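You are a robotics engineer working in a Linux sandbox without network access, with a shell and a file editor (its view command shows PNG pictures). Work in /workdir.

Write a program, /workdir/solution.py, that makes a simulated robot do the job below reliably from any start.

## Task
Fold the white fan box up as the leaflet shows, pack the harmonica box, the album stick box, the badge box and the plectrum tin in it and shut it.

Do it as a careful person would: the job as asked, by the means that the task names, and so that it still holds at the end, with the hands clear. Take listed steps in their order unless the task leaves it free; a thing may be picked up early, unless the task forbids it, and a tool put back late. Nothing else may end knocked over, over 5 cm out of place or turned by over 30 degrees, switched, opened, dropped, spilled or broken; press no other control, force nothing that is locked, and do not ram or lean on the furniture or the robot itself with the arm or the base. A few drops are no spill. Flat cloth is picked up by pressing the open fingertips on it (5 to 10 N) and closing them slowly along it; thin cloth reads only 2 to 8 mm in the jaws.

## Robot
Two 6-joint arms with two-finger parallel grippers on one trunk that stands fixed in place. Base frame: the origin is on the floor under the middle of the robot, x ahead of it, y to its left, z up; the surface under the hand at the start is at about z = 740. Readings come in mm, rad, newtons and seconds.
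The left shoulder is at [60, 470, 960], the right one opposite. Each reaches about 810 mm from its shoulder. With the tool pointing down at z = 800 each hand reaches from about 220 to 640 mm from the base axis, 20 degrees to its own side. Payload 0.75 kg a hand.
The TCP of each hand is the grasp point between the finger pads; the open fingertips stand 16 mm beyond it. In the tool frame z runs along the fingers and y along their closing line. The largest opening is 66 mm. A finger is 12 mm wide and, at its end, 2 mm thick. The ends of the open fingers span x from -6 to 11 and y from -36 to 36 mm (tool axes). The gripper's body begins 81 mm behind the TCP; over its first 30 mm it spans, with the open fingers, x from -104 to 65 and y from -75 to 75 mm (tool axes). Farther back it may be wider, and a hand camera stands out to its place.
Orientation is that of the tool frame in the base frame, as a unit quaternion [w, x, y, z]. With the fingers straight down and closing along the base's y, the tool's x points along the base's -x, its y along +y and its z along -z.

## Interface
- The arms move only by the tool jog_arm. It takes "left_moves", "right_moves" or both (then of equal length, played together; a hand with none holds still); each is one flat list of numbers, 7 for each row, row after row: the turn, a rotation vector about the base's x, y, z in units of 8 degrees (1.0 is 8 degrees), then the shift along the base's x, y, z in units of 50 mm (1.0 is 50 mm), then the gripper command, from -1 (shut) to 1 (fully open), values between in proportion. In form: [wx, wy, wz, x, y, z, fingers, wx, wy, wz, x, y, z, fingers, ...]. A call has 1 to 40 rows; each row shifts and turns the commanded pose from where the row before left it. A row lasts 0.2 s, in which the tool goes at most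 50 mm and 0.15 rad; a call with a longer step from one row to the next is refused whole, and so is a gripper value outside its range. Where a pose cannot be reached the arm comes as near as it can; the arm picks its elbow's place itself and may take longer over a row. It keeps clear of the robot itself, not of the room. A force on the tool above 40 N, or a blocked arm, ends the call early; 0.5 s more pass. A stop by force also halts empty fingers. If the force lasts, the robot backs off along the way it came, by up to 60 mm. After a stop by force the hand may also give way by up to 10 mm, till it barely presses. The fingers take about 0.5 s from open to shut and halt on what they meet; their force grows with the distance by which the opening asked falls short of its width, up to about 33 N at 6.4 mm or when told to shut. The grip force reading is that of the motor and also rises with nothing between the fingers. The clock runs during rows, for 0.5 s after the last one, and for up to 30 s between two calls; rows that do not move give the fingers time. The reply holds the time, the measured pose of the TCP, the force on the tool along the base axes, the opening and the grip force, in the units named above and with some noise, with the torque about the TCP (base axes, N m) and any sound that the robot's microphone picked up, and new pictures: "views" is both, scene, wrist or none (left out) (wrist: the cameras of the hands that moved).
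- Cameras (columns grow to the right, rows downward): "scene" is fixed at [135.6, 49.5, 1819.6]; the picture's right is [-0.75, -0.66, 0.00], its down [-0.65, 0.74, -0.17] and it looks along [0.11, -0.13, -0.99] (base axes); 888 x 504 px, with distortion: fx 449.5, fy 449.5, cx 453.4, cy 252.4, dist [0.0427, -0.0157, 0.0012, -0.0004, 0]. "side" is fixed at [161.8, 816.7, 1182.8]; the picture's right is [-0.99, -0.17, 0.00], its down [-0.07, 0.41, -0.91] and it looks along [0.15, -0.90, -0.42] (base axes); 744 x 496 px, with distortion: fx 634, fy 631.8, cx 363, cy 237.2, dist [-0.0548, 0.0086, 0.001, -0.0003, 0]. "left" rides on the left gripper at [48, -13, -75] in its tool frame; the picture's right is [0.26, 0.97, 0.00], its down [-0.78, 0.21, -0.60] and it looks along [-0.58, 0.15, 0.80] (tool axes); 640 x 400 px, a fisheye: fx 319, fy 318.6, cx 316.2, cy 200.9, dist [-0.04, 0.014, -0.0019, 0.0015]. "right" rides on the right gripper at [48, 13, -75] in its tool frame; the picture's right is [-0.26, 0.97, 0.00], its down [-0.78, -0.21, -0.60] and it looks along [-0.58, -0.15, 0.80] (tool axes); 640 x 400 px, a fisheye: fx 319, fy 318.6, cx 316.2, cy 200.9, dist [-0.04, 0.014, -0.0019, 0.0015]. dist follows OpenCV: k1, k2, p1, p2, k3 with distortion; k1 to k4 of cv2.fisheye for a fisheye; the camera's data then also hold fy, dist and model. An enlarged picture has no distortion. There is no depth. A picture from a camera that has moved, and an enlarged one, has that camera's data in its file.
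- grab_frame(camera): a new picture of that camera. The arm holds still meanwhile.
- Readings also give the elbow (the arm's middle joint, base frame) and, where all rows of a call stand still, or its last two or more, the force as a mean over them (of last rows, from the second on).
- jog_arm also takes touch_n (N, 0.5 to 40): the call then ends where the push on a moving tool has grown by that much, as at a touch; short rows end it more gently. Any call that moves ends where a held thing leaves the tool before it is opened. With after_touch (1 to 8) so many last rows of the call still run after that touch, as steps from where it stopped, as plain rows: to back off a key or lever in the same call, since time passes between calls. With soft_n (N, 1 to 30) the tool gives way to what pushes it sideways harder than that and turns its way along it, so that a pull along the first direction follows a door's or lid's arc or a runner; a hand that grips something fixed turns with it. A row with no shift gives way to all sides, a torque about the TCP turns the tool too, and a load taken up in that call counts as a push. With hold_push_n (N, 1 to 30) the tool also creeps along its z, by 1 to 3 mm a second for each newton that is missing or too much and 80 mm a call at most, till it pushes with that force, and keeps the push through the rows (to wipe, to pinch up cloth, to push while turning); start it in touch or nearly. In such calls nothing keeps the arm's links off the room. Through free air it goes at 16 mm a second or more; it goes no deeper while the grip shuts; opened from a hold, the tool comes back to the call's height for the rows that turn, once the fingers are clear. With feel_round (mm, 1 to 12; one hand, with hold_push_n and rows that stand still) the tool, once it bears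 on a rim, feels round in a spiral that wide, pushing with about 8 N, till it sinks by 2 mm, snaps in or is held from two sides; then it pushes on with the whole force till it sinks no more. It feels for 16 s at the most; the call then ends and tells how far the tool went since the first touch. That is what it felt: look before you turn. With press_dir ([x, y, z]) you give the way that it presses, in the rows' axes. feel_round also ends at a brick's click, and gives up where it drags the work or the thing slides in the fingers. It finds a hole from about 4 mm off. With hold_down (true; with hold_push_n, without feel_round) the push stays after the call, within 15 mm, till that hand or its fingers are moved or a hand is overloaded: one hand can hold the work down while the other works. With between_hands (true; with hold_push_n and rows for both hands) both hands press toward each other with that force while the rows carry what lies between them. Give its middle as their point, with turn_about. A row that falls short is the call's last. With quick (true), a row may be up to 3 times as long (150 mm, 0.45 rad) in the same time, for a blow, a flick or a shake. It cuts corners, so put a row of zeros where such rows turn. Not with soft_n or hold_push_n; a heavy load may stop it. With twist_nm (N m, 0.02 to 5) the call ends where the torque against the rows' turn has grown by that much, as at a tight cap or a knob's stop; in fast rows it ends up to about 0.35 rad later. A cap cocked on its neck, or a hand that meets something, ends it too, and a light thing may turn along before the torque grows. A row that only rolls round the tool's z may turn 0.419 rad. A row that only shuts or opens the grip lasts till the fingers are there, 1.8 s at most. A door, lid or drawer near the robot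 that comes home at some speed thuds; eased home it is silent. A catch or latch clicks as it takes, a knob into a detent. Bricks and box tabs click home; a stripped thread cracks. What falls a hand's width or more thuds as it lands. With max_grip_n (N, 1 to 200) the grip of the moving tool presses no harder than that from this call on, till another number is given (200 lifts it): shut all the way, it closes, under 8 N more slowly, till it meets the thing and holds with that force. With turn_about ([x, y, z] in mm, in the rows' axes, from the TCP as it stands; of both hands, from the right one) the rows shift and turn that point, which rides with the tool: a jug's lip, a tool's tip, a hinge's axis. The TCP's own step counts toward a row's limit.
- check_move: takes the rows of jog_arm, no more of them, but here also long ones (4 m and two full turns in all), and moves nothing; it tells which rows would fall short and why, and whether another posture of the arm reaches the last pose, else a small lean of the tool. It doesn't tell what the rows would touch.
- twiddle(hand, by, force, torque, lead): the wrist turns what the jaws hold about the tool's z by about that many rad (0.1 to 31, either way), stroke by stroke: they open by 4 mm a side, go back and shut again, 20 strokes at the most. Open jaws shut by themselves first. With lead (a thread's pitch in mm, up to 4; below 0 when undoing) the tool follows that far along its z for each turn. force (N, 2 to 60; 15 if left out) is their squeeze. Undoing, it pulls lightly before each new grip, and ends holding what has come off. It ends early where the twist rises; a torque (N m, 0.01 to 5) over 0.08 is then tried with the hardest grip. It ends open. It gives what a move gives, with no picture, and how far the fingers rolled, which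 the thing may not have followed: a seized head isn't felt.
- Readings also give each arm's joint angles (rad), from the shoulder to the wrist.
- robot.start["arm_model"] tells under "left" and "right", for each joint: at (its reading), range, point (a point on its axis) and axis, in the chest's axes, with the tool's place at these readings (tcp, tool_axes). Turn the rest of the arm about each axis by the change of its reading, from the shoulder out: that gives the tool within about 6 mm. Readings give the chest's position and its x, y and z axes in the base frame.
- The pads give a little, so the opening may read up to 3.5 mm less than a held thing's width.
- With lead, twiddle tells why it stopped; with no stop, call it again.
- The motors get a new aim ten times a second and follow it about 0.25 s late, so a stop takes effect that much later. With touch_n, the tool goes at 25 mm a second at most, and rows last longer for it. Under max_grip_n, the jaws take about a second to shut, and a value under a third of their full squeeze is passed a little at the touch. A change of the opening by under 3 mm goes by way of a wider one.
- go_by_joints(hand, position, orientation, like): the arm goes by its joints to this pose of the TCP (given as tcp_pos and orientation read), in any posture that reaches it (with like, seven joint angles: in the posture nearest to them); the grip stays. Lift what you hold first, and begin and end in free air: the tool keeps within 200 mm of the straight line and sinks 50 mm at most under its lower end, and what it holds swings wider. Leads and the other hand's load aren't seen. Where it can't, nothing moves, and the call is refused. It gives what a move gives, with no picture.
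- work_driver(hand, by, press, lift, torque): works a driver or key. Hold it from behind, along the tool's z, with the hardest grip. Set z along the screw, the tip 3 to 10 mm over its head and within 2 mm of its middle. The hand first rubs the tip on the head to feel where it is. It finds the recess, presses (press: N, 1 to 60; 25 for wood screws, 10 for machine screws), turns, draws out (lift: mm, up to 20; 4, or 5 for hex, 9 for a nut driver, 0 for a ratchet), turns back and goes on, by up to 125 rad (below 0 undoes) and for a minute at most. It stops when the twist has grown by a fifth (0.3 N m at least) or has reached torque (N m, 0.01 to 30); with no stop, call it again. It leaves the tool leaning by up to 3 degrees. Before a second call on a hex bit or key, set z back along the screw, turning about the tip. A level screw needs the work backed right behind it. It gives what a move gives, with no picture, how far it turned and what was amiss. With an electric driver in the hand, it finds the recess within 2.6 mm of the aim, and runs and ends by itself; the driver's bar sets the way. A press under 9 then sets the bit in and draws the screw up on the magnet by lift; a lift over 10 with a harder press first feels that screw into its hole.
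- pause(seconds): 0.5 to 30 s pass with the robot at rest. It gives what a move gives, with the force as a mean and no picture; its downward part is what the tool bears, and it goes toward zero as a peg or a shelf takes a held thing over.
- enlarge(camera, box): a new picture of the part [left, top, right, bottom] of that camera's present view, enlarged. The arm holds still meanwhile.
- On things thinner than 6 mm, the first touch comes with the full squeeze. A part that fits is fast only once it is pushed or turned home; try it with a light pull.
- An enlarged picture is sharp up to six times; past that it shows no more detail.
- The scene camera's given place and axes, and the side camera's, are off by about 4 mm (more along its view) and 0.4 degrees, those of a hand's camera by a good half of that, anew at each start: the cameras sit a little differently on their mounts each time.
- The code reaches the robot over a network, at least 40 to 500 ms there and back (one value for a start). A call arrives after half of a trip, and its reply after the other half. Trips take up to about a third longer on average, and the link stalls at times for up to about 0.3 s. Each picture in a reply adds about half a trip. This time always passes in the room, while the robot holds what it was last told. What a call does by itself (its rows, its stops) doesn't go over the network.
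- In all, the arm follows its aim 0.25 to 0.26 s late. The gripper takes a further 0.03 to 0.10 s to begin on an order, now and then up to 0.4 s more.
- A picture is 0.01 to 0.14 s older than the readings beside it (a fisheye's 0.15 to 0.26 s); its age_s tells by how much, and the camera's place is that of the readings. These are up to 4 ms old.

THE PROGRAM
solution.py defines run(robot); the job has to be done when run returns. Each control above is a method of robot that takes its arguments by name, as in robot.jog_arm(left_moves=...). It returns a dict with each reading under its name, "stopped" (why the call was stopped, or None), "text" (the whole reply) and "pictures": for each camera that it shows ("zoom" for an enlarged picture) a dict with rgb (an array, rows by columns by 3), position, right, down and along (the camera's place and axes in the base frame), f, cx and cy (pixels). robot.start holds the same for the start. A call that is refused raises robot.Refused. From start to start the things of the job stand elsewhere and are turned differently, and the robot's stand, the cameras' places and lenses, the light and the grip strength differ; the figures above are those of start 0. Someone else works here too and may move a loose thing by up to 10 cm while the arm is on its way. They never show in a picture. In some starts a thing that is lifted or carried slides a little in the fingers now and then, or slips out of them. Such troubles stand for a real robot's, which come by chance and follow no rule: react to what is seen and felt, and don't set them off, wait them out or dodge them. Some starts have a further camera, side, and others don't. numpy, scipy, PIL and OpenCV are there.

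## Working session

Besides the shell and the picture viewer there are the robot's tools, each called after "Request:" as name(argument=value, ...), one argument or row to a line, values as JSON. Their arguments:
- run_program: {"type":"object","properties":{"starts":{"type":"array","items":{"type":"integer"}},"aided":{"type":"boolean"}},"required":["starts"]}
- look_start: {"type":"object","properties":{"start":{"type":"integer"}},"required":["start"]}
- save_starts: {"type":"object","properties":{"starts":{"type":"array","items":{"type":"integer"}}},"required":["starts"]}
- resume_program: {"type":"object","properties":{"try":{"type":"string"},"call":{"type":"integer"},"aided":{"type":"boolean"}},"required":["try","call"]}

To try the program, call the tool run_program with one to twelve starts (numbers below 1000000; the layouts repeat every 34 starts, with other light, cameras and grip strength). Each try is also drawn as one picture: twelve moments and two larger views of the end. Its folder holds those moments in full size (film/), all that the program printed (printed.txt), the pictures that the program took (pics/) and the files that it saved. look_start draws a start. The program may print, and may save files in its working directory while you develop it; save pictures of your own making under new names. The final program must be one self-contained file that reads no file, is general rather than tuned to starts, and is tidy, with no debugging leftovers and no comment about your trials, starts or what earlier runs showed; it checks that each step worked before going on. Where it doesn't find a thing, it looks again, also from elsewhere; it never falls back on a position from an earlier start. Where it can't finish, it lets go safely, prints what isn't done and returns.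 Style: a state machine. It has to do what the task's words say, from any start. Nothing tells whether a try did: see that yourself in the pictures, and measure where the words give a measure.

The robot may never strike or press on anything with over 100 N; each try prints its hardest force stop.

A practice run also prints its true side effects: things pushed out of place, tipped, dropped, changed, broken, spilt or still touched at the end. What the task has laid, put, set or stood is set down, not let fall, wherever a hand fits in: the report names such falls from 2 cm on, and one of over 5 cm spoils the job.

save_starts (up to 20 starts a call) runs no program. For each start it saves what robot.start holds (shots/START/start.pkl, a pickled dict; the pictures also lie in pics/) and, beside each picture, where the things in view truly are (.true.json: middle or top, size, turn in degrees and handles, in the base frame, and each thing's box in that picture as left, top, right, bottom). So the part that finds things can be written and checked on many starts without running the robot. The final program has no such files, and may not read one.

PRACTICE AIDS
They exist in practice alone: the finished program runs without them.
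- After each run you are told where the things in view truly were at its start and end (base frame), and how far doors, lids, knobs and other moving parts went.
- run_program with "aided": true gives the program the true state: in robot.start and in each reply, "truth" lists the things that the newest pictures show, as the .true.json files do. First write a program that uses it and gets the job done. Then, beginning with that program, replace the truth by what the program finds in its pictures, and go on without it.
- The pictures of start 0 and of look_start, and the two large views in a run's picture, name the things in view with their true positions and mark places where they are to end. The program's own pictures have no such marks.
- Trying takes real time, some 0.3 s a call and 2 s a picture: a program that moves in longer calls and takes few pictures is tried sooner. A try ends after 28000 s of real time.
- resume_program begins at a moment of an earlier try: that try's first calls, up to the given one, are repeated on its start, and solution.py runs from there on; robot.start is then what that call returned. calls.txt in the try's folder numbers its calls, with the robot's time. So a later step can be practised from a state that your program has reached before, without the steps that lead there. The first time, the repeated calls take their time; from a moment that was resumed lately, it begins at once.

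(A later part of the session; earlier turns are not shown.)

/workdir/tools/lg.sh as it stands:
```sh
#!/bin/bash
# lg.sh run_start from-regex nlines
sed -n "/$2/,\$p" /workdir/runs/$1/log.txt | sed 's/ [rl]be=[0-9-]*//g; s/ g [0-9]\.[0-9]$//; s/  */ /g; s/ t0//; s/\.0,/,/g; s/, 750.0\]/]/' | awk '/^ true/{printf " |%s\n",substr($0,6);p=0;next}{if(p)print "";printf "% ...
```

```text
truly, at the end (base frame, mm): white fan box middle [408.0, -101.0, 750.0], turned 1.0 degrees; harmonica box middle [411.0, -59.0, 763.0], turned 1.0 degrees; white fan box inside top [408.0, -99.0, 752.0], turned 1.0 degrees; album stick box middle [406.0, -123.0, 761.0], turned -89.0 degrees; badge box middle [357.0, -118.0, 761.0], turned 91.0 degrees; plectrum tin middle [463.0, -122.0, 761.0], turned 99.0 degrees; white fan box left side middle [319.0, -102.0, 776.0], turned to 89.2 degrees (shut 90.0, open 0.0); white fan box left lid wing middle [323.0, -98.0, 782.0], turned to 87.8 degrees (shut 90.0, open 0.0); white fan box left front ear middle [349.0, -170.0, 776.0], turned to 89.6 degrees (shut 90.0, open 0.0); white fan box wall top middle [409.0, -170.0, 802.0], turned to 83.7 degrees (shut 90.0, open 0.0); white fan box lid flap middle [409.0, -161.0, 781.0], turned to 87.4 degrees (shut 90.0, open 0.0); white fan box front wall middle [409.0, -173.0, 776.0], turned to 89.5 degrees (shut 90.0, open 0.0); white fan box left back ear middle [347.0, -33.0, 776.0], turned to 89.6 degrees (shut 90.0, open 0.0); white fan box inner wall middle [409.0, -166.0, 777.0], turned to 95.5 degrees (shut 90.0, open 0.0); white fan box lid middle [408.0, -94.0, 802.0], turned to 92.3 degrees (shut 90.0, open 0.0); white fan box back wall middle [408.0, -28.0, 776.0], turned to 87.5 degrees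 (shut 90.0, open 0.0)
truly, parts that move: white fan box left lid wing turns from 90 (shut) to 0 (open) degrees: 0 at the start, 0 to 89.9 on the way, 87.8 at the end; white fan box left back ear turns from 90 (shut) to 0 (open) degrees: 0 at the start, -1.1 to 172 on the way, 89.6 at the end; white fan box left front ear turns from 90 (shut) to 0 (open) degrees: -0 at the start, -1.1 to 138.2 on the way, 89.6 at the end; white fan box inner wall turns from 90 (shut) to 0 (open) degrees: -0 at the start, -0.5 to 108.8 on the way, 95.5 at the end; white fan box lid turns from 90 (shut) to 0 (open) degrees: 0 at the start, -0.8 to 92.3 on the way, 92.3 at the end; white fan box wall top turns from 90 (shut) to 0 (open) degrees: -0 at the start, -0 to 98.1 on the way, 83.7 at the end; white fan box front wall turns from 90 (shut) to 0 (open) degrees: -0 at the start, -0 to 101 on the way, 89.5 at the end; white fan box lid flap turns from 90 (shut) to 0 (open) degrees: 0 at the start, 0 to 113.8 on the way, 87.4 at the end
The box is folded, packed and shut.

start 6: the program ran to its end; ended at 756 s after 376 calls; force stops 0; side effects: none; picture: runs/064_start6/film.png
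truly, at the start (base frame, mm): white fan box middle [362.0, -29.0, 750.0], turned 0.0 degrees; harmonica box middle [452.0, 404.0, 760.0], turned 150.0 degrees; white fan box inside top [362.0, -27.0, 752.0], turned 0.0 degrees; album stick box middle [362.0, -257.0, 758.0], turned 74.0 degrees; badge box middle [264.0, -249.0, 758.0], turned 70.0 degrees; plectrum tin middle [258.0, 391.0, 758.0], turned 39.0 degrees; white fan box front wall middle [362.0, -126.0, 750.0], turned to -0.0 degrees (shut 90.0, open 0.0); white fan box lid flap middle [362.0, 248.0, 750.0], turned to 0.0 degrees (shut 90.0, open 0.0); white fan box wall top middle [362.0, -155.0, 750.0], turned to -0.0 degrees (shut 90.0, open 0.0); white fan box lid middle [362.0, 160.0, 750.0], turned to 0.0 degrees (shut 90.0, open 0.0); white fan box inner wall middle [362.0, -183.0, 750.0], turned to -0.0 degrees (shut 90.0, open 0.0); white fan box left front ear middle [247.0, -126.0, 750.0], turned to -0.0 degrees (shut 90.0, open 0.0); white fan box right lid wing middle [466.0, 164.0, 750.0], turned to 0.0 degrees (shut 90.0, open 0.0); white fan box left lid wing middle [258.0, 164.0, 750.0], turned to 0.0 degrees (shut 90.0, open 0.0); white fan box left side middle [247.0, -29.0, 750.0], turned to 0.0 degrees (shut 90.0, open 0.0); white fan box back wall middle [362.0, 68.0, 750.0], turned to -0.0 degrees (shut 90.0, open 0.0)
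truly, at the end (base frame, mm): white fan box middle [389.0, -88.0, 750.0], turned 0.0 degrees; harmonica box middle [399.0, -42.0, 763.0], turned -179.0 degrees; white fan box inside top [389.0, -86.0, 752.0], turned 0.0 degrees; album stick box middle [384.0, -108.0, 761.0], turned 90.0 degrees; badge box middle [338.0, -100.0, 761.0], turned 90.0 degrees; plectrum tin middle [438.0, -108.0, 761.0], turned -118.0 degrees; white fan box left front ear middle [328.0, -156.0, 776.0], turned to 89.6 degrees (shut 90.0, open 0.0); white fan box left side middle [299.0, -87.0, 776.0], turned to 89.3 degrees (shut 90.0, open 0.0); white fan box left lid wing middle [304.0, -83.0, 782.0], turned to 88.3 degrees (shut 90.0, open 0.0); white fan box wall top middle [388.0, -156.0, 802.0], turned to 81.2 degrees (shut 90.0, open 0.0); white fan box front wall middle [388.0, -160.0, 776.0], turned to 89.5 degrees (shut 90.0, open 0.0); white fan box lid flap middle [388.0, -148.0, 780.0], turned to 87.3 degrees (shut 90.0, open 0.0); white fan box inner wall middle [388.0, -153.0, 777.0], turned to 97.9 degrees (shut 90.0, open 0.0); white fan box left back ear middle [328.0, -19.0, 776.0], turned to 89.7 degrees (shut 90.0, open 0.0); white fan box lid middle [389.0, -81.0, 802.0], turned to 92.4 degrees (shut 90.0, open 0.0); packing project board middle [346.0, 30.0, 744.0], turned -90.0 degrees
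truly, parts that move: white fan box front wall turns from 90 (shut) to 0 (open) degrees: -0 at the start, -0 to 98.2 on the way, 89.5 at the end; white fan box lid flap turns from 90 (shut) to 0 (open) degrees: 0 at the start, 0 to 115.9 on the way, 87.3 at the end; white fan box wall top turns from 90 (shut) to 0 (open) degrees: -0 at the start, -0 to 98.5 on the way, 81.2 at the end; white fan box lid turns from 90 (shut) to 0 (open) degrees: 0 at the start, -0.9 to 92.4 on the way, 92.4 at the end; white fan box inner wall turns from 90 (shut) to 0 (open) degrees: -0 at the start, -0.5 to 108.5 on the way, 97.9 at the end; white fan box left front ear turns from 90 (shut) to 0 (open) degrees: -0 at the start, -0.8 to 134.5 on the way, 89.6 at the end; white fan box right lid wing turns from 90 (shut) to 0 (open) degrees: 0 at the start, 0 to 87.8 on the way, 87.8 at the end; white fan box left lid wing turns from 90 (shut) to 0 (open) degrees: 0 at the start, 0 to 89.9 on the way, 88.3 at the end
The box is folded, packed and shut.

start 17: the program ran to its end; ended at 357 s after 228 calls; force stops 0; side effects: fan box is still touched; fan box back is still touched; fan box lid is still touched; fan box flap is still touched; fan box right dust is still touched; picture: runs/064_start17/film.png
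truly, at the start (base frame, mm): white fan box middle [412.0, -29.0, 750.0], turned 0.0 degrees; harmonica box middle [530.0, 324.0, 760.0], turned 35.0 degrees; white fan box inside top [412.0, -27.0, 752.0], turned 0.0 degrees; album stick box middle [305.0, -240.0, 758.0], turned -167.0 degrees; badge box middle [343.0, -362.0, 758.0], turned -151.0 degrees; plectrum tin middle [290.0, 321.0, 758.0], turned 70.0 degrees; white fan box left front ear middle [297.0, -126.0, 750.0], turned to -0.0 degrees (shut 90.0, open 0.0); white fan box front wall middle [412.0, -126.0, 750.0], turned to -0.0 degrees (shut 90.0, open 0.0); white fan box lid middle [412.0, 161.0, 750.0], turned to 0.0 degrees (shut 90.0, open 0.0); white fan box wall top middle [412.0, -155.0, 750.0], turned to -0.0 degrees (shut 90.0, open 0.0); white fan box left lid wing middle [308.0, 164.0, 750.0], turned to 0.0 degrees (shut 90.0, open 0.0); white fan box inner wall middle [412.0, -183.0, 750.0], turned to -0.0 degrees (shut 90.0, open 0.0); white fan box lid flap middle [412.0, 248.0, 750.0], turned to 0.0 degrees (shut 90.0, open 0.0); white fan box left side middle [297.0, -29.0, 750.0], turned to 0.0 degrees (shut 90.0, open 0.0); white fan box back wall middle [412.0, 69.0, 750.0], turned to -0.0 degrees (shut 90.0, open 0.0); white fan box left back ear middle [298.0, 68.0, 750.0], turned to 0.0 degrees (shut 90.0, open 0.0)
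truly, at the end (base frame, mm): white fan box middle [71.0, -198.0, 834.0], turned 67.0 degrees; harmonica box middle [530.0, 324.0, 760.0], turned 35.0 degrees; white fan box inside top [69.0, -198.0, 836.0], turned 67.0 degrees; album stick box middle [446.0, -339.0, 758.0], turned 180.0 degrees; badge box middle [343.0, -362.0, 758.0], turned -151.0 degrees; plectrum tin middle [290.0, 321.0, 758.0], turned 70.0 degrees; white fan box inner wall middle [141.0, -227.0, 892.0], turned to 59.6 degrees (shut 90.0, open 0.0); white fan box left front ear middle [112.0, -287.0, 866.0], turned to 80.7 degrees (shut 90.0, open 0.0); white fan box wall top middle [163.0, -237.0, 880.0], turned to 43.6 degrees (shut 90.0, open 0.0); white fan box left side middle [34.0, -285.0, 860.0], turned to 77.6 degrees (shut 90.0, open 0.0); white fan box front wall middle [150.0, -231.0, 856.0], turned to 55.6 degrees (shut 90.0, open 0.0); white fan box right front ear middle [163.0, -165.0, 866.0], turned to 81.0 degrees (shut 90.0, open 0.0); white fan box left back ear middle [-40.0, -233.0, 864.0], turned to 43.7 degrees (shut 90.0, open 0.0); white fan box right side middle [107.0, -111.0, 860.0], turned to 77.5 degrees (shut 90.0, open 0.0); white fan box back wall middle [-19.0, -161.0, 834.0], turned to -0.0 degrees (shut 90.0, open 0.0); white fan box right back ear middle [18.0, -96.0, 864.0], turned to 46.7 degrees (shut 90.0, open 0.0)
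truly, parts that move: white fan box left front ear turns from 90 (shut) to 0 (open) degrees: -0 at the start, -1.1 to 133.6 on the way, 80.7 at the end; white fan box front wall turns from 90 (shut) to 0 (open) degrees: -0 at the start, -0 to 98.3 on the way, 55.6 at the end; white fan box lid turns from 90 (shut) to 0 (open) degrees: 0 at the start, -0.2 to 0 on the way, -0.2 at the end; white fan box wall top turns from 90 (shut) to 0 (open) degrees: -0 at the start, -0 to 97 on the way, 43.6 at the end; white fan box left lid wing turns from 90 (shut) to 0 (open) degrees: 0 at the start, 0 to 0 on the way, 0 at the end; white fan box inner wall turns from 90 (shut) to 0 (open) degrees: -0 at the start, -0.7 to 124.4 on the way, 59.6 at the end; white fan box lid flap turns from 90 (shut) to 0 (open) degrees: 0 at the start, 0 to 0 on the way, 0 at the end; white fan box left side turns from 90 (shut) to 0 (open) degrees: 0 at the start, 0 to 90.1 on the way, 77.6 at the end
roll: the box is not to be seen
clear: the box is not to be seen
clear: the box is not to be seen
clear: the box is not to be seen
clear: the box is not to be seen
clear: the box is not to be seen
clear: the box is not to be seen
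clear: the box is not to be seen
clear: the box is not to be seen
Not done: the box is not fully folded (stopped at 'clear'), not packed and not shut.

start 18: the program ran to its end; ended at 667 s after 351 calls; force stops 0; side effects: none; picture: runs/064_start18/film.png
truly, at the start (base frame, mm): white fan box middle [412.0, -79.0, 750.0], turned 0.0 degrees; harmonica box middle [325.0, 335.0, 760.0], turned 66.0 degrees; white fan box inside top [412.0, -77.0, 752.0], turned 0.0 degrees; album stick box middle [416.0, -298.0, 758.0], turned -28.0 degrees; badge box middle [386.0, -401.0, 758.0], turned -60.0 degrees; plectrum tin middle [477.0, 368.0, 758.0], turned -82.0 degrees; white fan box left lid wing middle [308.0, 114.0, 750.0], turned to 0.0 degrees (shut 90.0, open 0.0); white fan box wall top middle [412.0, -205.0, 750.0], turned to -0.0 degrees (shut 90.0, open 0.0); white fan box front wall middle [412.0, -176.0, 750.0], turned to -0.0 degrees (shut 90.0, open 0.0); white fan box lid middle [412.0, 110.0, 750.0], turned to 0.0 degrees (shut 90.0, open 0.0); white fan box inner wall middle [412.0, -233.0, 750.0], turned to -0.0 degrees (shut 90.0, open 0.0); white fan box left front ear middle [297.0, -176.0, 750.0], turned to -0.0 degrees (shut 90.0, open 0.0); white fan box left back ear middle [298.0, 18.0, 750.0], turned to 0.0 degrees (shut 90.0, open 0.0); white fan box back wall middle [412.0, 18.0, 750.0], turned to -0.0 degrees (shut 90.0, open 0.0); white fan box lid flap middle [412.0, 198.0, 750.0], turned to 0.0 degrees (shut 90.0, open 0.0); packing project board middle [397.0, -20.0, 744.0], turned -90.0 degrees
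truly, at the end (base frame, mm): white fan box middle [405.0, -85.0, 750.0], turned 0.0 degrees; harmonica box middle [408.0, -42.0, 763.0], turned 0.0 degrees; white fan box inside top [405.0, -83.0, 752.0], turned 0.0 degrees; album stick box middle [401.0, -107.0, 761.0], turned 88.0 degrees; badge box middle [356.0, -100.0, 761.0], turned -90.0 degrees; plectrum tin middle [459.0, -109.0, 761.0], turned 135.0 degrees; white fan box left front ear middle [345.0, -154.0, 776.0], turned to 89.6 degrees (shut 90.0, open 0.0); white fan box left side middle [316.0, -85.0, 776.0], turned to 89.2 degrees (shut 90.0, open 0.0); white fan box left lid wing middle [320.0, -81.0, 782.0], turned to 87.8 degrees (shut 90.0, open 0.0); white fan box wall top middle [405.0, -154.0, 802.0], turned to 84.8 degrees (shut 90.0, open 0.0); white fan box front wall middle [405.0, -157.0, 776.0], turned to 89.5 degrees (shut 90.0, open 0.0); white fan box lid flap middle [405.0, -145.0, 781.0], turned to 87.4 degrees (shut 90.0, open 0.0); white fan box inner wall middle [405.0, -150.0, 777.0], turned to 94.4 degrees (shut 90.0, open 0.0); white fan box left back ear middle [344.0, -17.0, 776.0], turned to 89.6 degrees (shut 90.0, open 0.0); white fan box lid middle [405.0, -78.0, 802.0], turned to 92.3 degrees (shut 90.0, open 0.0); white fan box right front ear middle [465.0, -153.0, 776.0], turned to 89.6 degrees (shut 90.0, open 0.0)
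truly, parts that move: white fan box left lid wing turns from 90 (shut) to 0 (open) degrees: 0 at the start, 0 to 90.1 on the way, 87.8 at the end; white fan box wall top turns from 90 (shut) to 0 (open) degrees: -0 at the start, -0 to 98.3 on the way, 84.8 at the end; white fan box front wall turns from 90 (shut) to 0 (open) degrees: -0 at the start, -0 to 100.9 on the way, 89.5 at the end; white fan box lid turns from 90 (shut) to 0 (open) degrees: 0 at the start, -1.2 to 92.3 on the way, 92.3 at the end; white fan box inner wall turns from 90 (shut) to 0 (open) degrees: -0 at the start, -0.3 to 109.8 on the way, 94.4 at the end; white fan box left front ear turns from 90 (shut) to 0 (open) degrees: -0 at the start, -1.1 to 138.5 on the way, 89.6 at the end; white fan box left back ear turns from 90 (shut) to 0 (open) degrees: 0 at the start, -1.1 to 172 on the way, 89.6 at the end; white fan box back wall turns from 90 (shut) to 0 (open) degrees: -0 at the start, -0.2 to 90.6 on the way, 86.5 at the end
The box is folded, packed and shut.

start 20: the program ran to its end; ended at 767 s after 356 calls; force stops 0; side effects: none; picture: runs/064_start20/film.png
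truly, at the start (base frame, mm): white fan box middle [409.0, -128.0, 750.0], turned 0.0 degrees; harmonica box middle [420.0, 317.0, 760.0], turned 115.0 degrees; white fan box inside top [409.0, -127.0, 752.0], turned 0.0 degrees; album stick box middle [260.0, -356.0, 758.0], turned 163.0 degrees; badge box middle [375.0, -472.0, 758.0], turned 48.0 degrees; plectrum tin middle [505.0, 286.0, 758.0], turned 57.0 degrees; white fan box left lid wing middle [304.0, 64.0, 750.0], turned to 0.0 degrees (shut 90.0, open 0.0); white fan box lid middle [408.0, 61.0, 750.0], turned to 0.0 degrees (shut 90.0, open 0.0); white fan box back wall middle [408.0, -31.0, 750.0], turned to -0.0 degrees (shut 90.0, open 0.0); white fan box left back ear middle [294.0, -32.0, 750.0], turned to 0.0 degrees (shut 90.0, open 0.0); packing project board middle [394.0, -70.0, 744.0], turned -90.0 degrees; white fan box inner wall middle [410.0, -283.0, 750.0], turned to 0.0 degrees (shut 90.0, open 0.0); white fan box lid flap middle [407.0, 148.0, 750.0], turned to 0.0 degrees (shut 90.0, open 0.0); white fan box wall top middle [409.0, -254.0, 750.0], turned to 0.0 degrees (shut 90.0, open 0.0); white fan box right front ear middle [524.0, -225.0, 750.0], turned to -0.0 degrees (shut 90.0, open 0.0); white fan box front wall middle [409.0, -226.0, 750.0], turned to -0.0 degrees (shut 90.0, open 0.0)
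truly, at the end (base frame, mm): white fan box middle [400.0, -100.0, 750.0], turned 0.0 degrees; harmonica box middle [403.0, -58.0, 763.0], turned 179.0 degrees; white fan box inside top [400.0, -98.0, 752.0], turned 0.0 degrees; album stick box middle [398.0, -120.0, 761.0], turned -91.0 degrees; badge box middle [351.0, -113.0, 761.0], turned 89.0 degrees; plectrum tin middle [449.0, -122.0, 761.0], turned -75.0 degrees; white fan box left side middle [310.0, -99.0, 776.0], turned to 89.2 degrees (shut 90.0, open 0.0); white fan box left lid wing middle [315.0, -95.0, 783.0], turned to 87.8 degrees (shut 90.0, open 0.0); white fan box left front ear middle [339.0, -168.0, 776.0], turned to 89.6 degrees (shut 90.0, open 0.0); white fan box wall top middle [399.0, -168.0, 802.0], turned to 85.1 degrees (shut 90.0, open 0.0); white fan box lid flap middle [399.0, -160.0, 781.0], turned to 87.5 degrees (shut 90.0, open 0.0); white fan box front wall middle [399.0, -172.0, 776.0], turned to 89.5 degrees (shut 90.0, open 0.0); white fan box inner wall middle [399.0, -165.0, 777.0], turned to 94.1 degrees (shut 90.0, open 0.0); white fan box left back ear middle [339.0, -31.0, 776.0], turned to 89.6 degrees (shut 90.0, open 0.0); white fan box lid middle [400.0, -93.0, 802.0], turned to 92.1 degrees (shut 90.0, open 0.0); packing project board middle [393.0, -69.0, 744.0], turned -90.0 degrees
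truly, parts that move: white fan box left lid wing turns from 90 (shut) to 0 (open) degrees: 0 at the start, 0 to 89.2 on the way, 87.8 at the end; white fan box lid turns from 90 (shut) to 0 (open) degrees: 0 at the start, -1.1 to 92.1 on the way, 92.1 at the end; white fan box back wall turns from 90 (shut) to 0 (open) degrees: -0 at the start, -0.2 to 90.6 on the way, 86.9 at the end; white fan box left back ear turns from 90 (shut) to 0 (open) degrees: 0 at the start, -1.1 to 172 on the way, 89.6 at the end; white fan box inner wall turns from 90 (shut) to 0 (open) degrees: 0 at the start, -0.4 to 109.8 on the way, 94.1 at the end; white fan box lid flap turns from 90 (shut) to 0 (open) degrees: 0 at the start, 0 to 117.2 on the way, 87.5 at the end; white fan box wall top turns from 90 (shut) to 0 (open) degrees: 0 at the start, 0 to 98.3 on the way, 85.1 at the end; white fan box right front ear turns from 90 (shut) to 0 (open) degrees: -0 at the start, -0.1 to 134.2 on the way, 89.6 at the end
The box is folded, packed and shut.

start 24: the program ran to its end; ended at 667 s after 349 calls; force stops 0; side effects: none; picture: runs/064_start24/film.png
truly, at the start (base frame, mm): white fan box middle [412.0, -129.0, 750.0], turned 0.0 degrees; harmonica box middle [454.0, 288.0, 760.0], turned 114.0 degrees; white fan box inside top [412.0, -127.0, 752.0], turned 0.0 degrees; album stick box middle [354.0, -366.0, 758.0], turned 72.0 degrees; badge box middle [468.0, -482.0, 755.0], turned 101.0 degrees; plectrum tin middle [364.0, 259.0, 758.0], turned 163.0 degrees; white fan box left lid wing middle [308.0, 64.0, 750.0], turned to 0.0 degrees (shut 90.0, open 0.0); white fan box lid middle [412.0, 61.0, 750.0], turned to 0.0 degrees (shut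 90.0, open 0.0); white fan box left back ear middle [298.0, -32.0, 750.0], turned to 0.0 degrees (shut 90.0, open 0.0); white fan box back wall middle [412.0, -31.0, 750.0], turned to -0.0 degrees (shut 90.0, open 0.0); white fan box lid flap middle [412.0, 148.0, 750.0], turned to 0.0 degrees (shut 90.0, open 0.0); packing project board middle [397.0, -70.0, 744.0], turned -90.0 degrees; white fan box inner wall middle [412.0, -283.0, 750.0], turned to 0.0 degrees (shut 90.0, open 0.0); white fan box wall top middle [412.0, -255.0, 750.0], turned to -0.0 degrees (shut 90.0, open 0.0); white fan box right lid wing middle [516.0, 64.0, 750.0], turned to 0.0 degrees (shut 90.0, open 0.0); white fan box front wall middle [412.0, -226.0, 750.0], turned to -0.0 degrees (shut 90.0, open 0.0)
truly, at the end (base frame, mm): white fan box middle [396.0, -110.0, 750.0], turned -1.0 degrees; harmonica box middle [405.0, -67.0, 763.0], turned 179.0 degrees; white fan box inside top [396.0, -108.0, 752.0], turned -1.0 degrees; album stick box middle [394.0, -131.0, 761.0], turned 89.0 degrees; badge box middle [345.0, -122.0, 761.0], turned 88.0 degrees; plectrum tin middle [448.0, -133.0, 761.0], turned -126.0 degrees; white fan box left side middle [306.0, -109.0, 776.0], turned to 89.3 degrees (shut 90.0, open 0.0); white fan box left lid wing middle [311.0, -105.0, 782.0], turned to 88.3 degrees (shut 90.0, open 0.0); white fan box left front ear middle [335.0, -178.0, 776.0], turned to 89.6 degrees (shut 90.0, open 0.0); white fan box wall top middle [395.0, -178.0, 802.0], turned to 84.2 degrees (shut 90.0, open 0.0); white fan box lid flap middle [395.0, -170.0, 780.0], turned to 87.0 degrees (shut 90.0, open 0.0); white fan box front wall middle [395.0, -182.0, 776.0],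 turned to 89.5 degrees (shut 90.0, open 0.0); white fan box left back ear middle [336.0, -41.0, 776.0], turned to 89.6 degrees (shut 90.0, open 0.0); white fan box inner wall middle [395.0, -175.0, 777.0], turned to 95.0 degrees (shut 90.0, open 0.0); white fan box lid middle [396.0, -103.0, 801.0], turned to 92.7 degrees (shut 90.0, open 0.0); white fan box back wall middle [397.0, -37.0, 776.0], turned to 87.5 degrees (shut 90.0, open 0.0)
truly, parts that move: white fan box left lid wing turns from 90 (shut) to 0 (open) degrees: 0 at the start, 0 to 90.1 on the way, 88.3 at the end; white fan box lid turns from 90 (shut) to 0 (open) degrees: 0 at the start, -2 to 92.7 on the way, 92.7 at the end; white fan box left back ear turns from 90 (shut) to 0 (open) degrees: 0 at the start, -0.8 to 172 on the way, 89.6 at the end; white fan box back wall turns from 90 (shut) to 0 (open) degrees: -0 at the start, -0.2 to 90.5 on the way, 87.5 at the end; white fan box lid flap turns from 90 (shut) to 0 (open) degrees: 0 at the start, 0 to 126.4 on the way, 87 at the end; white fan box inner wall turns from 90 (shut) to 0 (open) degrees: 0 at the start, -0.7 to 108.3 on the way, 95 at the end; white fan box wall top turns from 90 (shut) to 0 (open) degrees: -0 at the start, -0 to 97.9 on the way, 84.2 at the end; white fan box right lid wing turns from 90 (shut) to 0 (open) degrees: 0 at the start, 0 to 87.9 on the way, 87.9 at the end
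The box is folded, packed and shut.

start 32: the program ran to its end; ended at 762 s after 364 calls; force stops 0; side effects: none; picture: runs/064_start32/film.png
truly, at the start (base frame, mm): white fan box middle [462.0, -129.0, 750.0], turned 0.0 degrees; harmonica box middle [436.0, 229.0, 760.0], turned 27.0 degrees; white fan box inside top [462.0, -127.0, 752.0], turned 0.0 degrees; album stick box middle [405.0, -434.0, 758.0], turned -64.0 degrees; badge box middle [594.0, -383.0, 758.0], turned 167.0 degrees; plectrum tin middle [400.0, 322.0, 758.0], turned 79.0 degrees; white fan box left lid wing middle [358.0, 64.0, 750.0], turned to 0.0 degrees (shut 90.0, open 0.0); white fan box left back ear middle [347.0, -32.0, 750.0], turned to 0.0 degrees (shut 90.0, open 0.0); white fan box left front ear middle [347.0, -226.0, 750.0], turned to -0.0 degrees (shut 90.0, open 0.0); white fan box left side middle [347.0, -129.0, 750.0], turned to 0.0 degrees (shut 90.0, open 0.0); white fan box lid middle [462.0, 60.0, 750.0], turned to 0.0 degrees (shut 90.0, open 0.0); white fan box back wall middle [462.0, -32.0, 750.0], turned to -0.0 degrees (shut 90.0, open 0.0); white fan box wall top middle [462.0, -255.0, 750.0], turned to -0.0 degrees (shut 90.0, open 0.0); white fan box front wall middle [462.0, -226.0, 750.0], turned to -0.0 degrees (shut 90.0, open 0.0); white fan box inner wall middle [462.0, -283.0, 750.0], turned to -0.0 degrees (shut 90.0, open 0.0); packing project board middle [447.0, -70.0, 744.0], turned -90.0 degrees
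truly, at the end (base frame, mm): white fan box middle [409.0, -94.0, 750.0], turned 2.0 degrees; harmonica box middle [414.0, -47.0, 763.0], turned 2.0 degrees; white fan box inside top [409.0, -92.0, 752.0], turned 2.0 degrees; album stick box middle [405.0, -115.0, 761.0], turned 91.0 degrees; badge box middle [355.0, -106.0, 761.0], turned -179.0 degrees; plectrum tin middle [465.0, -113.0, 761.0], turned -68.0 degrees; white fan box left side middle [319.0, -96.0, 776.0], turned to 89.2 degrees (shut 90.0, open 0.0); white fan box left lid wing middle [323.0, -92.0, 783.0], turned to 87.8 degrees (shut 90.0, open 0.0); white fan box left front ear middle [350.0, -164.0, 776.0], turned to 89.6 degrees (shut 90.0, open 0.0); white fan box wall top middle [411.0, -163.0, 802.0], turned to 86.5 degrees (shut 90.0, open 0.0); white fan box left back ear middle [346.0, -27.0, 776.0], turned to 89.5 degrees (shut 90.0, open 0.0); white fan box lid flap middle [410.0, -154.0, 781.0], turned to 87.5 degrees (shut 90.0, open 0.0); white fan box front wall middle [411.0, -166.0, 776.0], turned to 89.4 degrees (shut 90.0, open 0.0); white fan box inner wall middle [410.0, -159.0, 777.0], turned to 92.7 degrees (shut 90.0, open 0.0); white fan box lid middle [408.0, -87.0, 802.0], turned to 92.2 degrees (shut 90.0, open 0.0); white fan box back wall middle [407.0, -21.0, 776.0], turned to 87.5 degrees (shut 90.0, open 0.0)
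truly, parts that move: white fan box left lid wing turns from 90 (shut) to 0 (open) degrees: 0 at the start, 0 to 90.3 on the way, 87.8 at the end; white fan box left back ear turns from 90 (shut) to 0 (open) degrees: 0 at the start, -1.1 to 172 on the way, 89.5 at the end; white fan box left front ear turns from 90 (shut) to 0 (open) degrees: -0 at the start, -1.1 to 135.3 on the way, 89.6 at the end; white fan box left side turns from 90 (shut) to 0 (open) degrees: 0 at the start, 0 to 90.4 on the way, 89.2 at the end; white fan box lid turns from 90 (shut) to 0 (open) degrees: 0 at the start, -1.1 to 92.2 on the way, 92.2 at the end; white fan box back wall turns from 90 (shut) to 0 (open) degrees: -0 at the start, -0.2 to 90.6 on the way, 87.5 at the end; white fan box wall top turns from 90 (shut) to 0 (open) degrees: -0 at the start, -0 to 98.1 on the way, 86.5 at the end; white fan box front wall turns from 90 (shut) to 0 (open) degrees: -0 at the start, -0.1 to 99.5 on the way, 89.4 at the end
The box is folded, packed and shut.
```

```bash
cd /workdir; cp solution.py dev/sol_064.py; for s in 10 28 18; do echo "### $s"; tools/lg.sh 064_start$s '=== shut' 30 185 | grep -vE 'retire|find'; done
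```

```text
### 10
=== shut [306] 552s
[307] look [402.4 -78.6] -0.0 back=18 flap=28 lid=6 131/0.70 89/0.52 98/0.38 98/0.38 187/0.64 188/0.64 cpu 0.7 | [400, -74] 0.0 llw=86 lfe=90 ls=89 lf=47 wt=83 fw=90 iw=96 rfe=90
[308] 560s shut_lid:1220 l [ 2.3 305.4 28.3] err [ 2.3 0.4 -1.7] F [-1.4 0.4 0.1] w 0.0 g 24.7
[308] 560s shut_lid:1220 r [ 0.4 -89.5 44.5] err [ 0.4 -0.6 0.4] F [-1.5 -0.2 1.2] w 50.7
[309] 563s shut_lid:1222 l [ -1.6 240.1 40.5] err [-1.6 0.5 1.8] F [-0.5 1. -1.9] w 0.0 g 24.9
[309] 563s shut_lid:1222 r [ -1.4 -75.9 44.3] err [-1.4 1.5 0.1] F [-0.7 -0.6 1. ] w 50.7
[310] 569s shut_lid:1223 l [ 0.5 51.3 63.8] err [0.5 1.9 2. ] F [-1.3 3.7 3.1] w 64.2
[311] 574s shut_lid:1226 r [ -1. -58.7 78.9] err [-1. -4.2 -3.8] F [-2. -6.6 -2.1] w 51.1
[312] 575s shut_lid:1228 l [ 0.2 49.3 63.4] err [0.2 1.5 5.4] F [-4.3 8.6 9.7] w 64.2
[312] 575s shut_lid:1228 r [ -1.2 -55.3 69.5] err [-1.2 1.6 -0.6] F [ 2.8 -1.7 -0.5] w 51.2
[313] 576s shut_lid:1229 l [ 0.7 45.7 63. ] err [ 0.7 -0.9 9.9] F [-4.7 8.6 9.4] w 64.2
[313] 576s shut_lid:1229 r [ -1.7 -56.9 61.8] err [-1.7 1. -2.3] F [ 1.4 -2.9 -2.3] w 51.2
[314] 579s shut_lid:1230 r [ -2. -93.1 74. ] err [-2. 0.8 -2.1] F [ 1.8 1. -2.1] w 50.8
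[315] 580s shut_lid:1231 l [ 0.9 42.6 60. ] err [ 0.9 -2.3 10.1] F [-3.1 6.5 7.9] w 60.7
[316] 582s shut_lid:1232 l [-2.1 56.1 89.8] err [-2.1 1.1 1.1] F [ 1.2 -0.9 -1.1] w 63.8
[321] look [402.6 -90.7] 0.2 back=48 flap=52 lid=35 87/0.49 104/0.51 152/0.61 110/0.56 76/0.27 67/0.23 cpu 0.7 | [399, -86] 1.0 lfe=90 ls=89 llw=86 wt=83 fw=90 iw=96 lf=50 l=36 rfe=90
FAULT the lid has sprung open again
=== shut [325] 594s
[326] look [402.8 -90.7] 0.2 back=99 flap=90 lid=69 123/0.88 124/0.90 82/0.34 109/0.55 75/0.26 65/0.22 cpu 0.7 | [399, -86] 1.0 lfe=90 ls=89 llw=86 wt=83 fw=90 iw=96 lf=50 l=36 rfe=90
[327] 598s press_lid:1237 r [ 3.1 -45.4 88.1] err [ 3.1 -3.4 0.1] F [1.2 0.5 0.6] w 64.9
[328] 601s press_lid:1238 r [ 0.5 -43. 53.1] err [ 0.5 -1. -0.9] F [0.6 0.8 1.5] w 64.9
[329] 603s press_lid:1240 r [ -0.9 -43. 78. ] err [-0.9 -1. -2. ] F [-0.7 -1.7 -1.8] w 64.9
[332] look [402.7 -91. ] 0.1 back=99 flap=90 lid=69 125/0.87 126/0.87 83/0.35 108/0.54 76/0.32 67/0.21 cpu 0.7 | [399, -86] 1.0 lfe=90 ls=89 llw=86 wt=83 fw=90 iw=96 lf=50 l=36 rfe=90
END 332 606.1 [399, -86] 1.0 lfe=90 ls=89 llw=86 wt=83 fw=90 iw=96 lf=50 l=36 rfe=90
### 28
=== shut [329] 576s
[330] look [401.3 -74.4] -0.8 back=15 flap=42 lid=2 104/0.53 134/0.59 116/0.38 116/0.38 223/0.73 221/0.72 cpu 0.7 | [398, -75] -1.0 llw=88 lfe=90 ls=89 lf=47 wt=86 fw=90 iw=93 rfe=90
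[331] 584s shut_lid:1220 l [ 1.2 307.7 31. ] err [1.2 2.7 1. ] F [-1.8 1. 1.1] w 0.0 g 23.0
[331] 584s shut_lid:1220 r [ 0.1 -89.6 43.8] err [ 0.1 -0.7 -0.3] F [-0.2 -0.4 2.3] w 50.7
[332] 587s shut_lid:1222 l [ -0.4 238.2 37.5] err [-0.4 -1.5 -1.2] F [-0.3 -0.1 -2. ] w 0.0 g 23.2
[332] 587s shut_lid:1222 r [ -0.2 -76. 45.1] err [-0.2 1.4 0.9] F [-2.8 -1.4 0.8] w 50.7
[333] 593s shut_lid:1223 l [ 1.6 51.3 58.7] err [ 1.6 2. -3.1] F [-1.2 4.1 2.8] w 64.1
[334] 598s shut_lid:1226 r [ -1.6 -55.8 81. ] err [-1.6 -1.2 -1.6] F [-1.9 -5.5 2.3] w 51.0
[335] 599s shut_lid:1228 l [-5.4 46.7 55.3] err [-5.4 -1.1 -2.7] F [-3.5 5.5 4.2] w 64.0
[335] 599s shut_lid:1228 r [ -2.1 -54.2 70.9] err [-2.1 2.7 0.8] F [ 0.6 -4.2 1.3] w 51.0
[336] 600s shut_lid:1229 l [-4.7 45.7 51.5] err [-4.7 -0.9 -1.6] F [-5. 8. 5.2] w 63.8
[336] 600s shut_lid:1229 r [ -1.1 -57.2 63.5] err [-1.1 0.7 -0.6] F [ 0.8 -4. -0.4] w 51.0
[337] 602s shut_lid:1230 r [ -0.9 -92.9 75.7] err [-0.9 0.9 -0.4] F [ 2.4 0.8 -1.2] w 51.0
[338] 604s shut_lid:1231 l [-4.5 43.1 47.3] err [-4.5 -1.8 -2.6] F [-3. 5.3 3.5] w 61.3
[339] 606s shut_lid:1232 l [-2.7 54.2 83.4] err [-2.7 -0.8 -5.3] F [-0.5 0.5 -2.2] w 65.1
[344] look [401.5 -77.7] -0.1 back=85 flap=90 lid=90 143/0.88 143/0.88 86/0.34 87/0.24 81/0.29 84/0.29 cpu 0.6 | [399, -78] 0.0 lfe=90 llw=88 ls=89 wt=86 lf=91 fw=89 iw=93 l=87 rfe=90
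[345] 617s press_lid:1237 r [ 0.7 -45.2 87.5] err [ 0.7 -3.2 -0.5] F [0.3 0. 0.7] w 64.8
[346] 620s press_lid:1238 r [ 1.8 -43.1 62.8] err [ 1.8 -1.1 8.8] F [-3. -4.1 19.3] w 64.7
[347] 622s press_lid:1240 r [ 1. -43.6 78.7] err [ 1. -1.6 -1.3] F [-0.6 -1.2 -2.3] w 64.9
FAULT the lid does not go down flush
[350] 626s recover:1565 r [ 0.5 -42.8 103.5] err [-0.9 0.5 -1.2] F [-0.7 0. -2.1] w 64.9
=== shut [352] 629s
[353] look [401.7 -77.3] -0.0 back=85 flap=90 lid=90 140/0.91 140/0.91 86/0.35 89/0.25 81/0.26 83/0.26 cpu 0.6 | [399, -78] 0.0 lfe=90 llw=88 ls=89 wt=86 lf=91 fw=89 iw=93 l=88 rfe=90
[354] 633s press_lid:1237 r [ 2.5 -44.8 86.2] err [ 2.5 -2.8 -1.8] F [0. 0.9 0.9] w 64.9
[355] 636s press_lid:1238 r [ 1.2 -44.1 62.9] err [ 1.2 -2.1 8.9] F [-3.3 -3.2 16.8] w 64.9
[356] 638s press_lid:1240 r [ 0.1 -43.8 79.8] err [ 0.1 -1.8 -0.2] F [-0.6 -0.7 -1.4] w 64.9
### 18
=== shut [330] 615s
[331] look [400.4 -78.3] -0.0 back=15 flap=40 lid=4 165/0.68 165/0.68 147/0.40 146/0.40 265/0.69 265/0.69 cpu 0.7 | [405, -79] 0.0 llw=87 lfe=90 ls=89 lf=47 wt=85 fw=90 iw=94 rfe=90
[332] 624s shut_lid:1220 l [ -0.4 305.5 30.2] err [-0.4 0.5 0.2] F [-1.6 1.4 1. ] w 0.3 g 25.2
[332] 624s shut_lid:1220 r [ -0.6 -91.5 42.9] err [-0.6 -2.6 -1.2] F [-1.4 -0.4 1.8] w 50.2
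[333] 627s shut_lid:1222 l [ -0.4 239. 38.3] err [-0.4 -0.6 -0.4] F [-0.4 -0.5 -2.6] w 0.3 g 25.4
[333] 627s shut_lid:1222 r [ -0.8 -75.4 44.6] err [-0.8 2. 0.5] F [-1.9 0.1 2.5] w 50.2
[334] 633s shut_lid:1223 l [ 2.4 51.2 60.7] err [ 2.4 1.8 -1.1] F [-1.7 3.9 2.8] w 64.0
[335] 638s shut_lid:1226 r [ 0.5 -52.7 83.6] err [0.5 1.9 0.9] F [-2.5 -5.4 1.2] w 50.2
[336] 639s shut_lid:1228 l [ 0.3 48.7 56.4] err [ 0.3 0.9 -1.6] F [-2.5 6.9 3.9] w 63.6
[336] 639s shut_lid:1228 r [ -1.4 -53.1 70.6] err [-1.4 3.8 0.5] F [ 0.1 -1.8 1.2] w 49.9
[337] 640s shut_lid:1229 l [ 0.5 47.9 53.4] err [0.5 1.3 0.4] F [-4.2 8.8 6.2] w 63.8
[337] 640s shut_lid:1229 r [ -2.8 -53.8 63.7] err [-2.8 4.1 -0.4] F [ 0.6 -3.2 -0.5] w 49.9
[338] 643s shut_lid:1230 r [ 0.7 -93.1 75.9] err [ 0.7 0.8 -0.2] F [ 1.7 1.6 -1.2] w 49.9
[339] 644s shut_lid:1231 l [ 0.2 44.5 49.4] err [ 0.2 -0.4 -0.5] F [-1.2 5.6 3.3] w 60.7
[340] 647s shut_lid:1232 l [-1.3 54.6 84.9] err [-1.3 -0.4 -3.8] F [ 0.2 -1.1 -1.3] w 65.5
[345] look [400.1 -84.4] 0.1 back=84 flap=90 lid=84 165/0.83 165/0.82 102/0.37 168/0.43 101/0.33 59/0.17 cpu 0.7 | [405, -85] 0.0 llw=88 lfe=90 ls=89 lf=93 wt=85 fw=89 iw=94 l=82 rfe=90
[346] 659s press_lid:1237 r [ 2. -45.4 87.5] err [ 2. -3.4 -0.5] F [-0.3 0.4 0.7] w 66.2
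[347] 662s press_lid:1238 r [ 1.4 -44.2 53.4] err [ 1.4 -2.2 -0.6] F [ 0.9 -0.4 2.8] w 65.7
[348] 664s press_lid:1240 r [ 1.3 -43.3 79. ] err [ 1.3 -1.3 -1. ] F [-0.3 0.1 -2.3] w 66.0
[351] look [400. -84.3] 0.1 back=85 flap=90 lid=108 144/0.65 144/0.65 99/0.36 145/0.38 96/0.29 93/0.21 cpu 0.7 | [405, -85] 0.0 lfe=90 ls=89 llw=88 wt=85 fw=90 lf=87 iw=94 l=92 rfe=90
END 351 666.9 [405, -85] 0.0 lfe=90 ls=89 llw=88 wt=85 fw=90 lf=87 iw=94 l=92 rfe=90
```

```bash
cd /workdir && tools/lg.sh 064_start17 '=== roll' 32 185; tools/lg.sh 064_start18 '=== roll' 14 185
```

```text
=== roll [143] 235s
[144] 241s roll_front:1073 r [ 5.5 -165.9 54.9] err [-0.5 -0.4 -0.1] F [-2.2 -1. 1.1] w 42.8
[145] 245s roll_front:1074 r [ 7.5 -49.8 51.4] err [1.5 1.2 4.9] F [-2. -2.9 5.3] w 53.6
[146] 249s clamp_side:1057 l [109.1 28.1 19.6] err [ 0. 0.1 -0.6] F [-3.7 3.2 0.8] w 55.8
[147] 253s clamp_side:1059 l [93.5 30.8 10. ] err [1.8 2.8 1.9] F [ 3.3 -3.1 7.2] w 15.3
[148] 257s unclamp_side:1063 l [104.2 28.5 93. ] err [ 0.3 0.5 -0. ] F [ 0.1 0. -1.2] w 62.1
[149] 261s clamp_side:1057 l [-112.6 26.7 18.5] err [-3.6 -1.3 -1.8] F [-0.3 0.7 0.9] w 55.7
[150] 264s clamp_side:1059 l [-97.5 28.9 8.8] err [-5.8 0.9 0.8] F [-5.1 6.6 16.1] w 14.5
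[151] look [400.7 -73.2] 0.5 s-=88 s+=86 fe+=88 fe-=88 be+=47 be-=44 front=89 top=68 inner=8 208/0.83 208/0.83 cpu 0.3 | [399, -71] 0.0 wt=70 iw=5 ls=87 fw=89 rfe=94 lfe=93 rs=86
[152] 267s roll_front:1081 l [-92.3 23.4 8.8] err [-5.4 0.6 0.7] F [-5.8 5.3 15. ] w 14.1
[152] 267s roll_front:1081 r [ 5.7 -53.4 21. ] err [-0.3 0.6 1. ] F [-0.5 -0.4 1.7] w 43.9
[153] 269s roll_front:1087 r [ 3.1 -58. 1.5] err [-2.9 0. -3.5] F [2. 2.8 5.8] w 32.5
 STOP stopped in row 2 (right hand): the held thing left the tool; the commanded pose is now the measured one []
[157] 274s pinch_foot:1105 r [ 2.9 -64.7 2.8] err [-3.1 3.8 -2.2] F [ 3.9 7.2 -2.8] w 23.3 g 29.3
[158] 278s seat_tabs:1113 r [ -5.6 -73.9 1.2] err [-11.6 -6.4 -16.8] F [1.9 2.2 5.3] w 22.3 g 33.2
[159] 282s pinch_foot:1105 r [ 4.8 -67.3 2.8] err [-1.2 1.2 -2.2] F [ 4.8 4.2 -2.8] w 22.7 g 28.4
[160] 286s seat_tabs:1113 r [ -3.5 -74.7 1.2] err [ -9.5 -7.2 -16.8] F [1.9 1.4 6.3] w 22.6 g 27.8
[161] 290s pinch_foot:1105 r [ 4.7 -68. 1.9] err [-1.3 0.5 -3.1] F [ 3.8 4.7 -0.5] w 23.0 g 28.9
[162] 294s seat_tabs:1113 r [ -3.1 -75.2 1.2] err [ -9.1 -7.7 -16.8] F [0.8 1.4 8.6] w 23.0 g 27.6
[163] 297s pinch_foot:1105 r [ 6.2 -67.9 2.4] err [ 0.2 0.6 -2.6] F [ 4.8 5.7 -2.1] w 23.6 g 27.7
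[164] 301s seat_tabs:1113 r [ -3.3 -76.2 1.4] err [ -9.3 -8.7 -16.6] F [2.3 0.8 6.1] w 22.6 g 32.7
[165] 305s unclamp_side:1063 l [-103.4 28.9 92.8] err [ 0.5 0.9 -0.2] F [-0.1 -0.3 -1.5] w 61.7
[166] 306s retire:881 l [-104.3 28.8 129.2] err [-0.3 0.8 -0.8] F [-0.1 0.1 -2.4] w 61.7
[168] 311s free_front:1134 r [ 3.1 -69.1 86.6] err [-2.9 -1.6 -3.4] F [-0.1 0.2 -2.6] w 59.6
[169] 312s retire:881 r [ 1.5 -69.2 126.4] err [-4.5 -1.7 -3.6] F [-0.7 -0.8 -3.3] w 59.6
 heard: thud
[172] look [400.7 -73.2] 0.5 s-=88 s+=86 fe+=88 fe-=88 be+=47 be-=44 front=89 top=68 inner=8 0/0.00 0/0.00 0/0.00 0/0.00 0/0.00 7/0.02 0/0.00 8/0.02 cpu 0.8 | [71, -198, 835.0] 67.0 iw=
FAULT the box is not to be seen
[173] 315s retire:881 l [-317.9 307.7 210.6] err [ 0.1 1.7 -0.4] F [ 0.7 -0.7 0.7] w 61.7
[175] 317s retire:881 r [-321.9 -155.5 210.9] err [ 0.1 -1.5 -0.1] F [1.2 2.4 0.9] w 59.6
=== clear [176] 318s
[178] look [400.7 -73.2] 0.5 s-=88 s+=86 fe+=88 fe-=88 be+=47 be-=44 front=89 top=68 inner=8 0/0.00 0/0.00 0/0.00 0/0.00 0/0.00 7/0.02 0/0.00 8/0.02 cpu 0.7 | [71, -198, 835.0] 67.0 iw=
=== roll [137] 250s
[138] 255s roll_front:1073 r [ 4.1 -165.7 55.5] err [-1.9 -0.2 0.5] F [-2.5 -0.8 1.7] w 43.0
[139] 259s roll_front:1074 r [ 8.2 -49.1 50.3] err [2.2 1.9 3.8] F [-3. -3. 5.1] w 53.4
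[140] 264s clamp_side:1057 l [108.6 25.6 20.1] err [-0.5 -2.4 -0.1] F [-1. 0.7 0.9] w 55.9
 STOP stopped in row 13 (left hand): the held thing left the tool; the commanded pose is now the measured one []
[144] 270s clamp_side:1059 l [91.3 31.1 8.8] err [-0.5 3.1 0.7] F [ 5.1 -3.6 7.1] w 16.0
[145] 274s unclamp_side:1063 l [101.3 26.7 90.6] err [-2.6 -1.3 -2.4] F [ 1.2 -0.6 -2.3] w 62.0
[146] 278s clamp_side:1057 l [-112. 28.7 20.8] err [-2.9 0.7 0.5] F [ 0.6 -0.3 1.3] w 55.9
[147] 281s clamp_side:1059 l [-95.1 28. 9.6] err [-3.3 0. 1.5] F [-5. 6.5 16. ] w 15.3
[148] look [402.6 -77. ] 0.5 s-=86 s+=88 fe+=88 fe-=88 be+=47 be-=41 front=90 top=69 inner=6 209/0.82 210/0.82 cpu 0.3 | [408, -80] 0.0 wt=70 iw=5 ls=86 fw=91 rfe=93 lfe=97 rs=87
[149] 284s roll_front:1081 l [-94.6 23.3 9.5] err [-2.9 -0.2 1.4] F [-3.5 5.3 16.3] w 15.1
[149] 284s roll_front:1081 r [ 8.5 -53.5 21.7] err [2.5 0.5 1.7] F [-1.9 -1.8 4.8] w 38.9
[150] 286s roll_front:1087 r [ 6.5 -56.3 3.7] err [ 0.5 1.7 -1.3] F [0.7 2.2 2.3] w 31.8
[151] 288s pinch_foot:1105 r [ 7.6 -67.4 3.8] err [ 1.6 1.1 -1.2] F [ 4.2 3.5 -2.2] w 8.5 g 13.7
```

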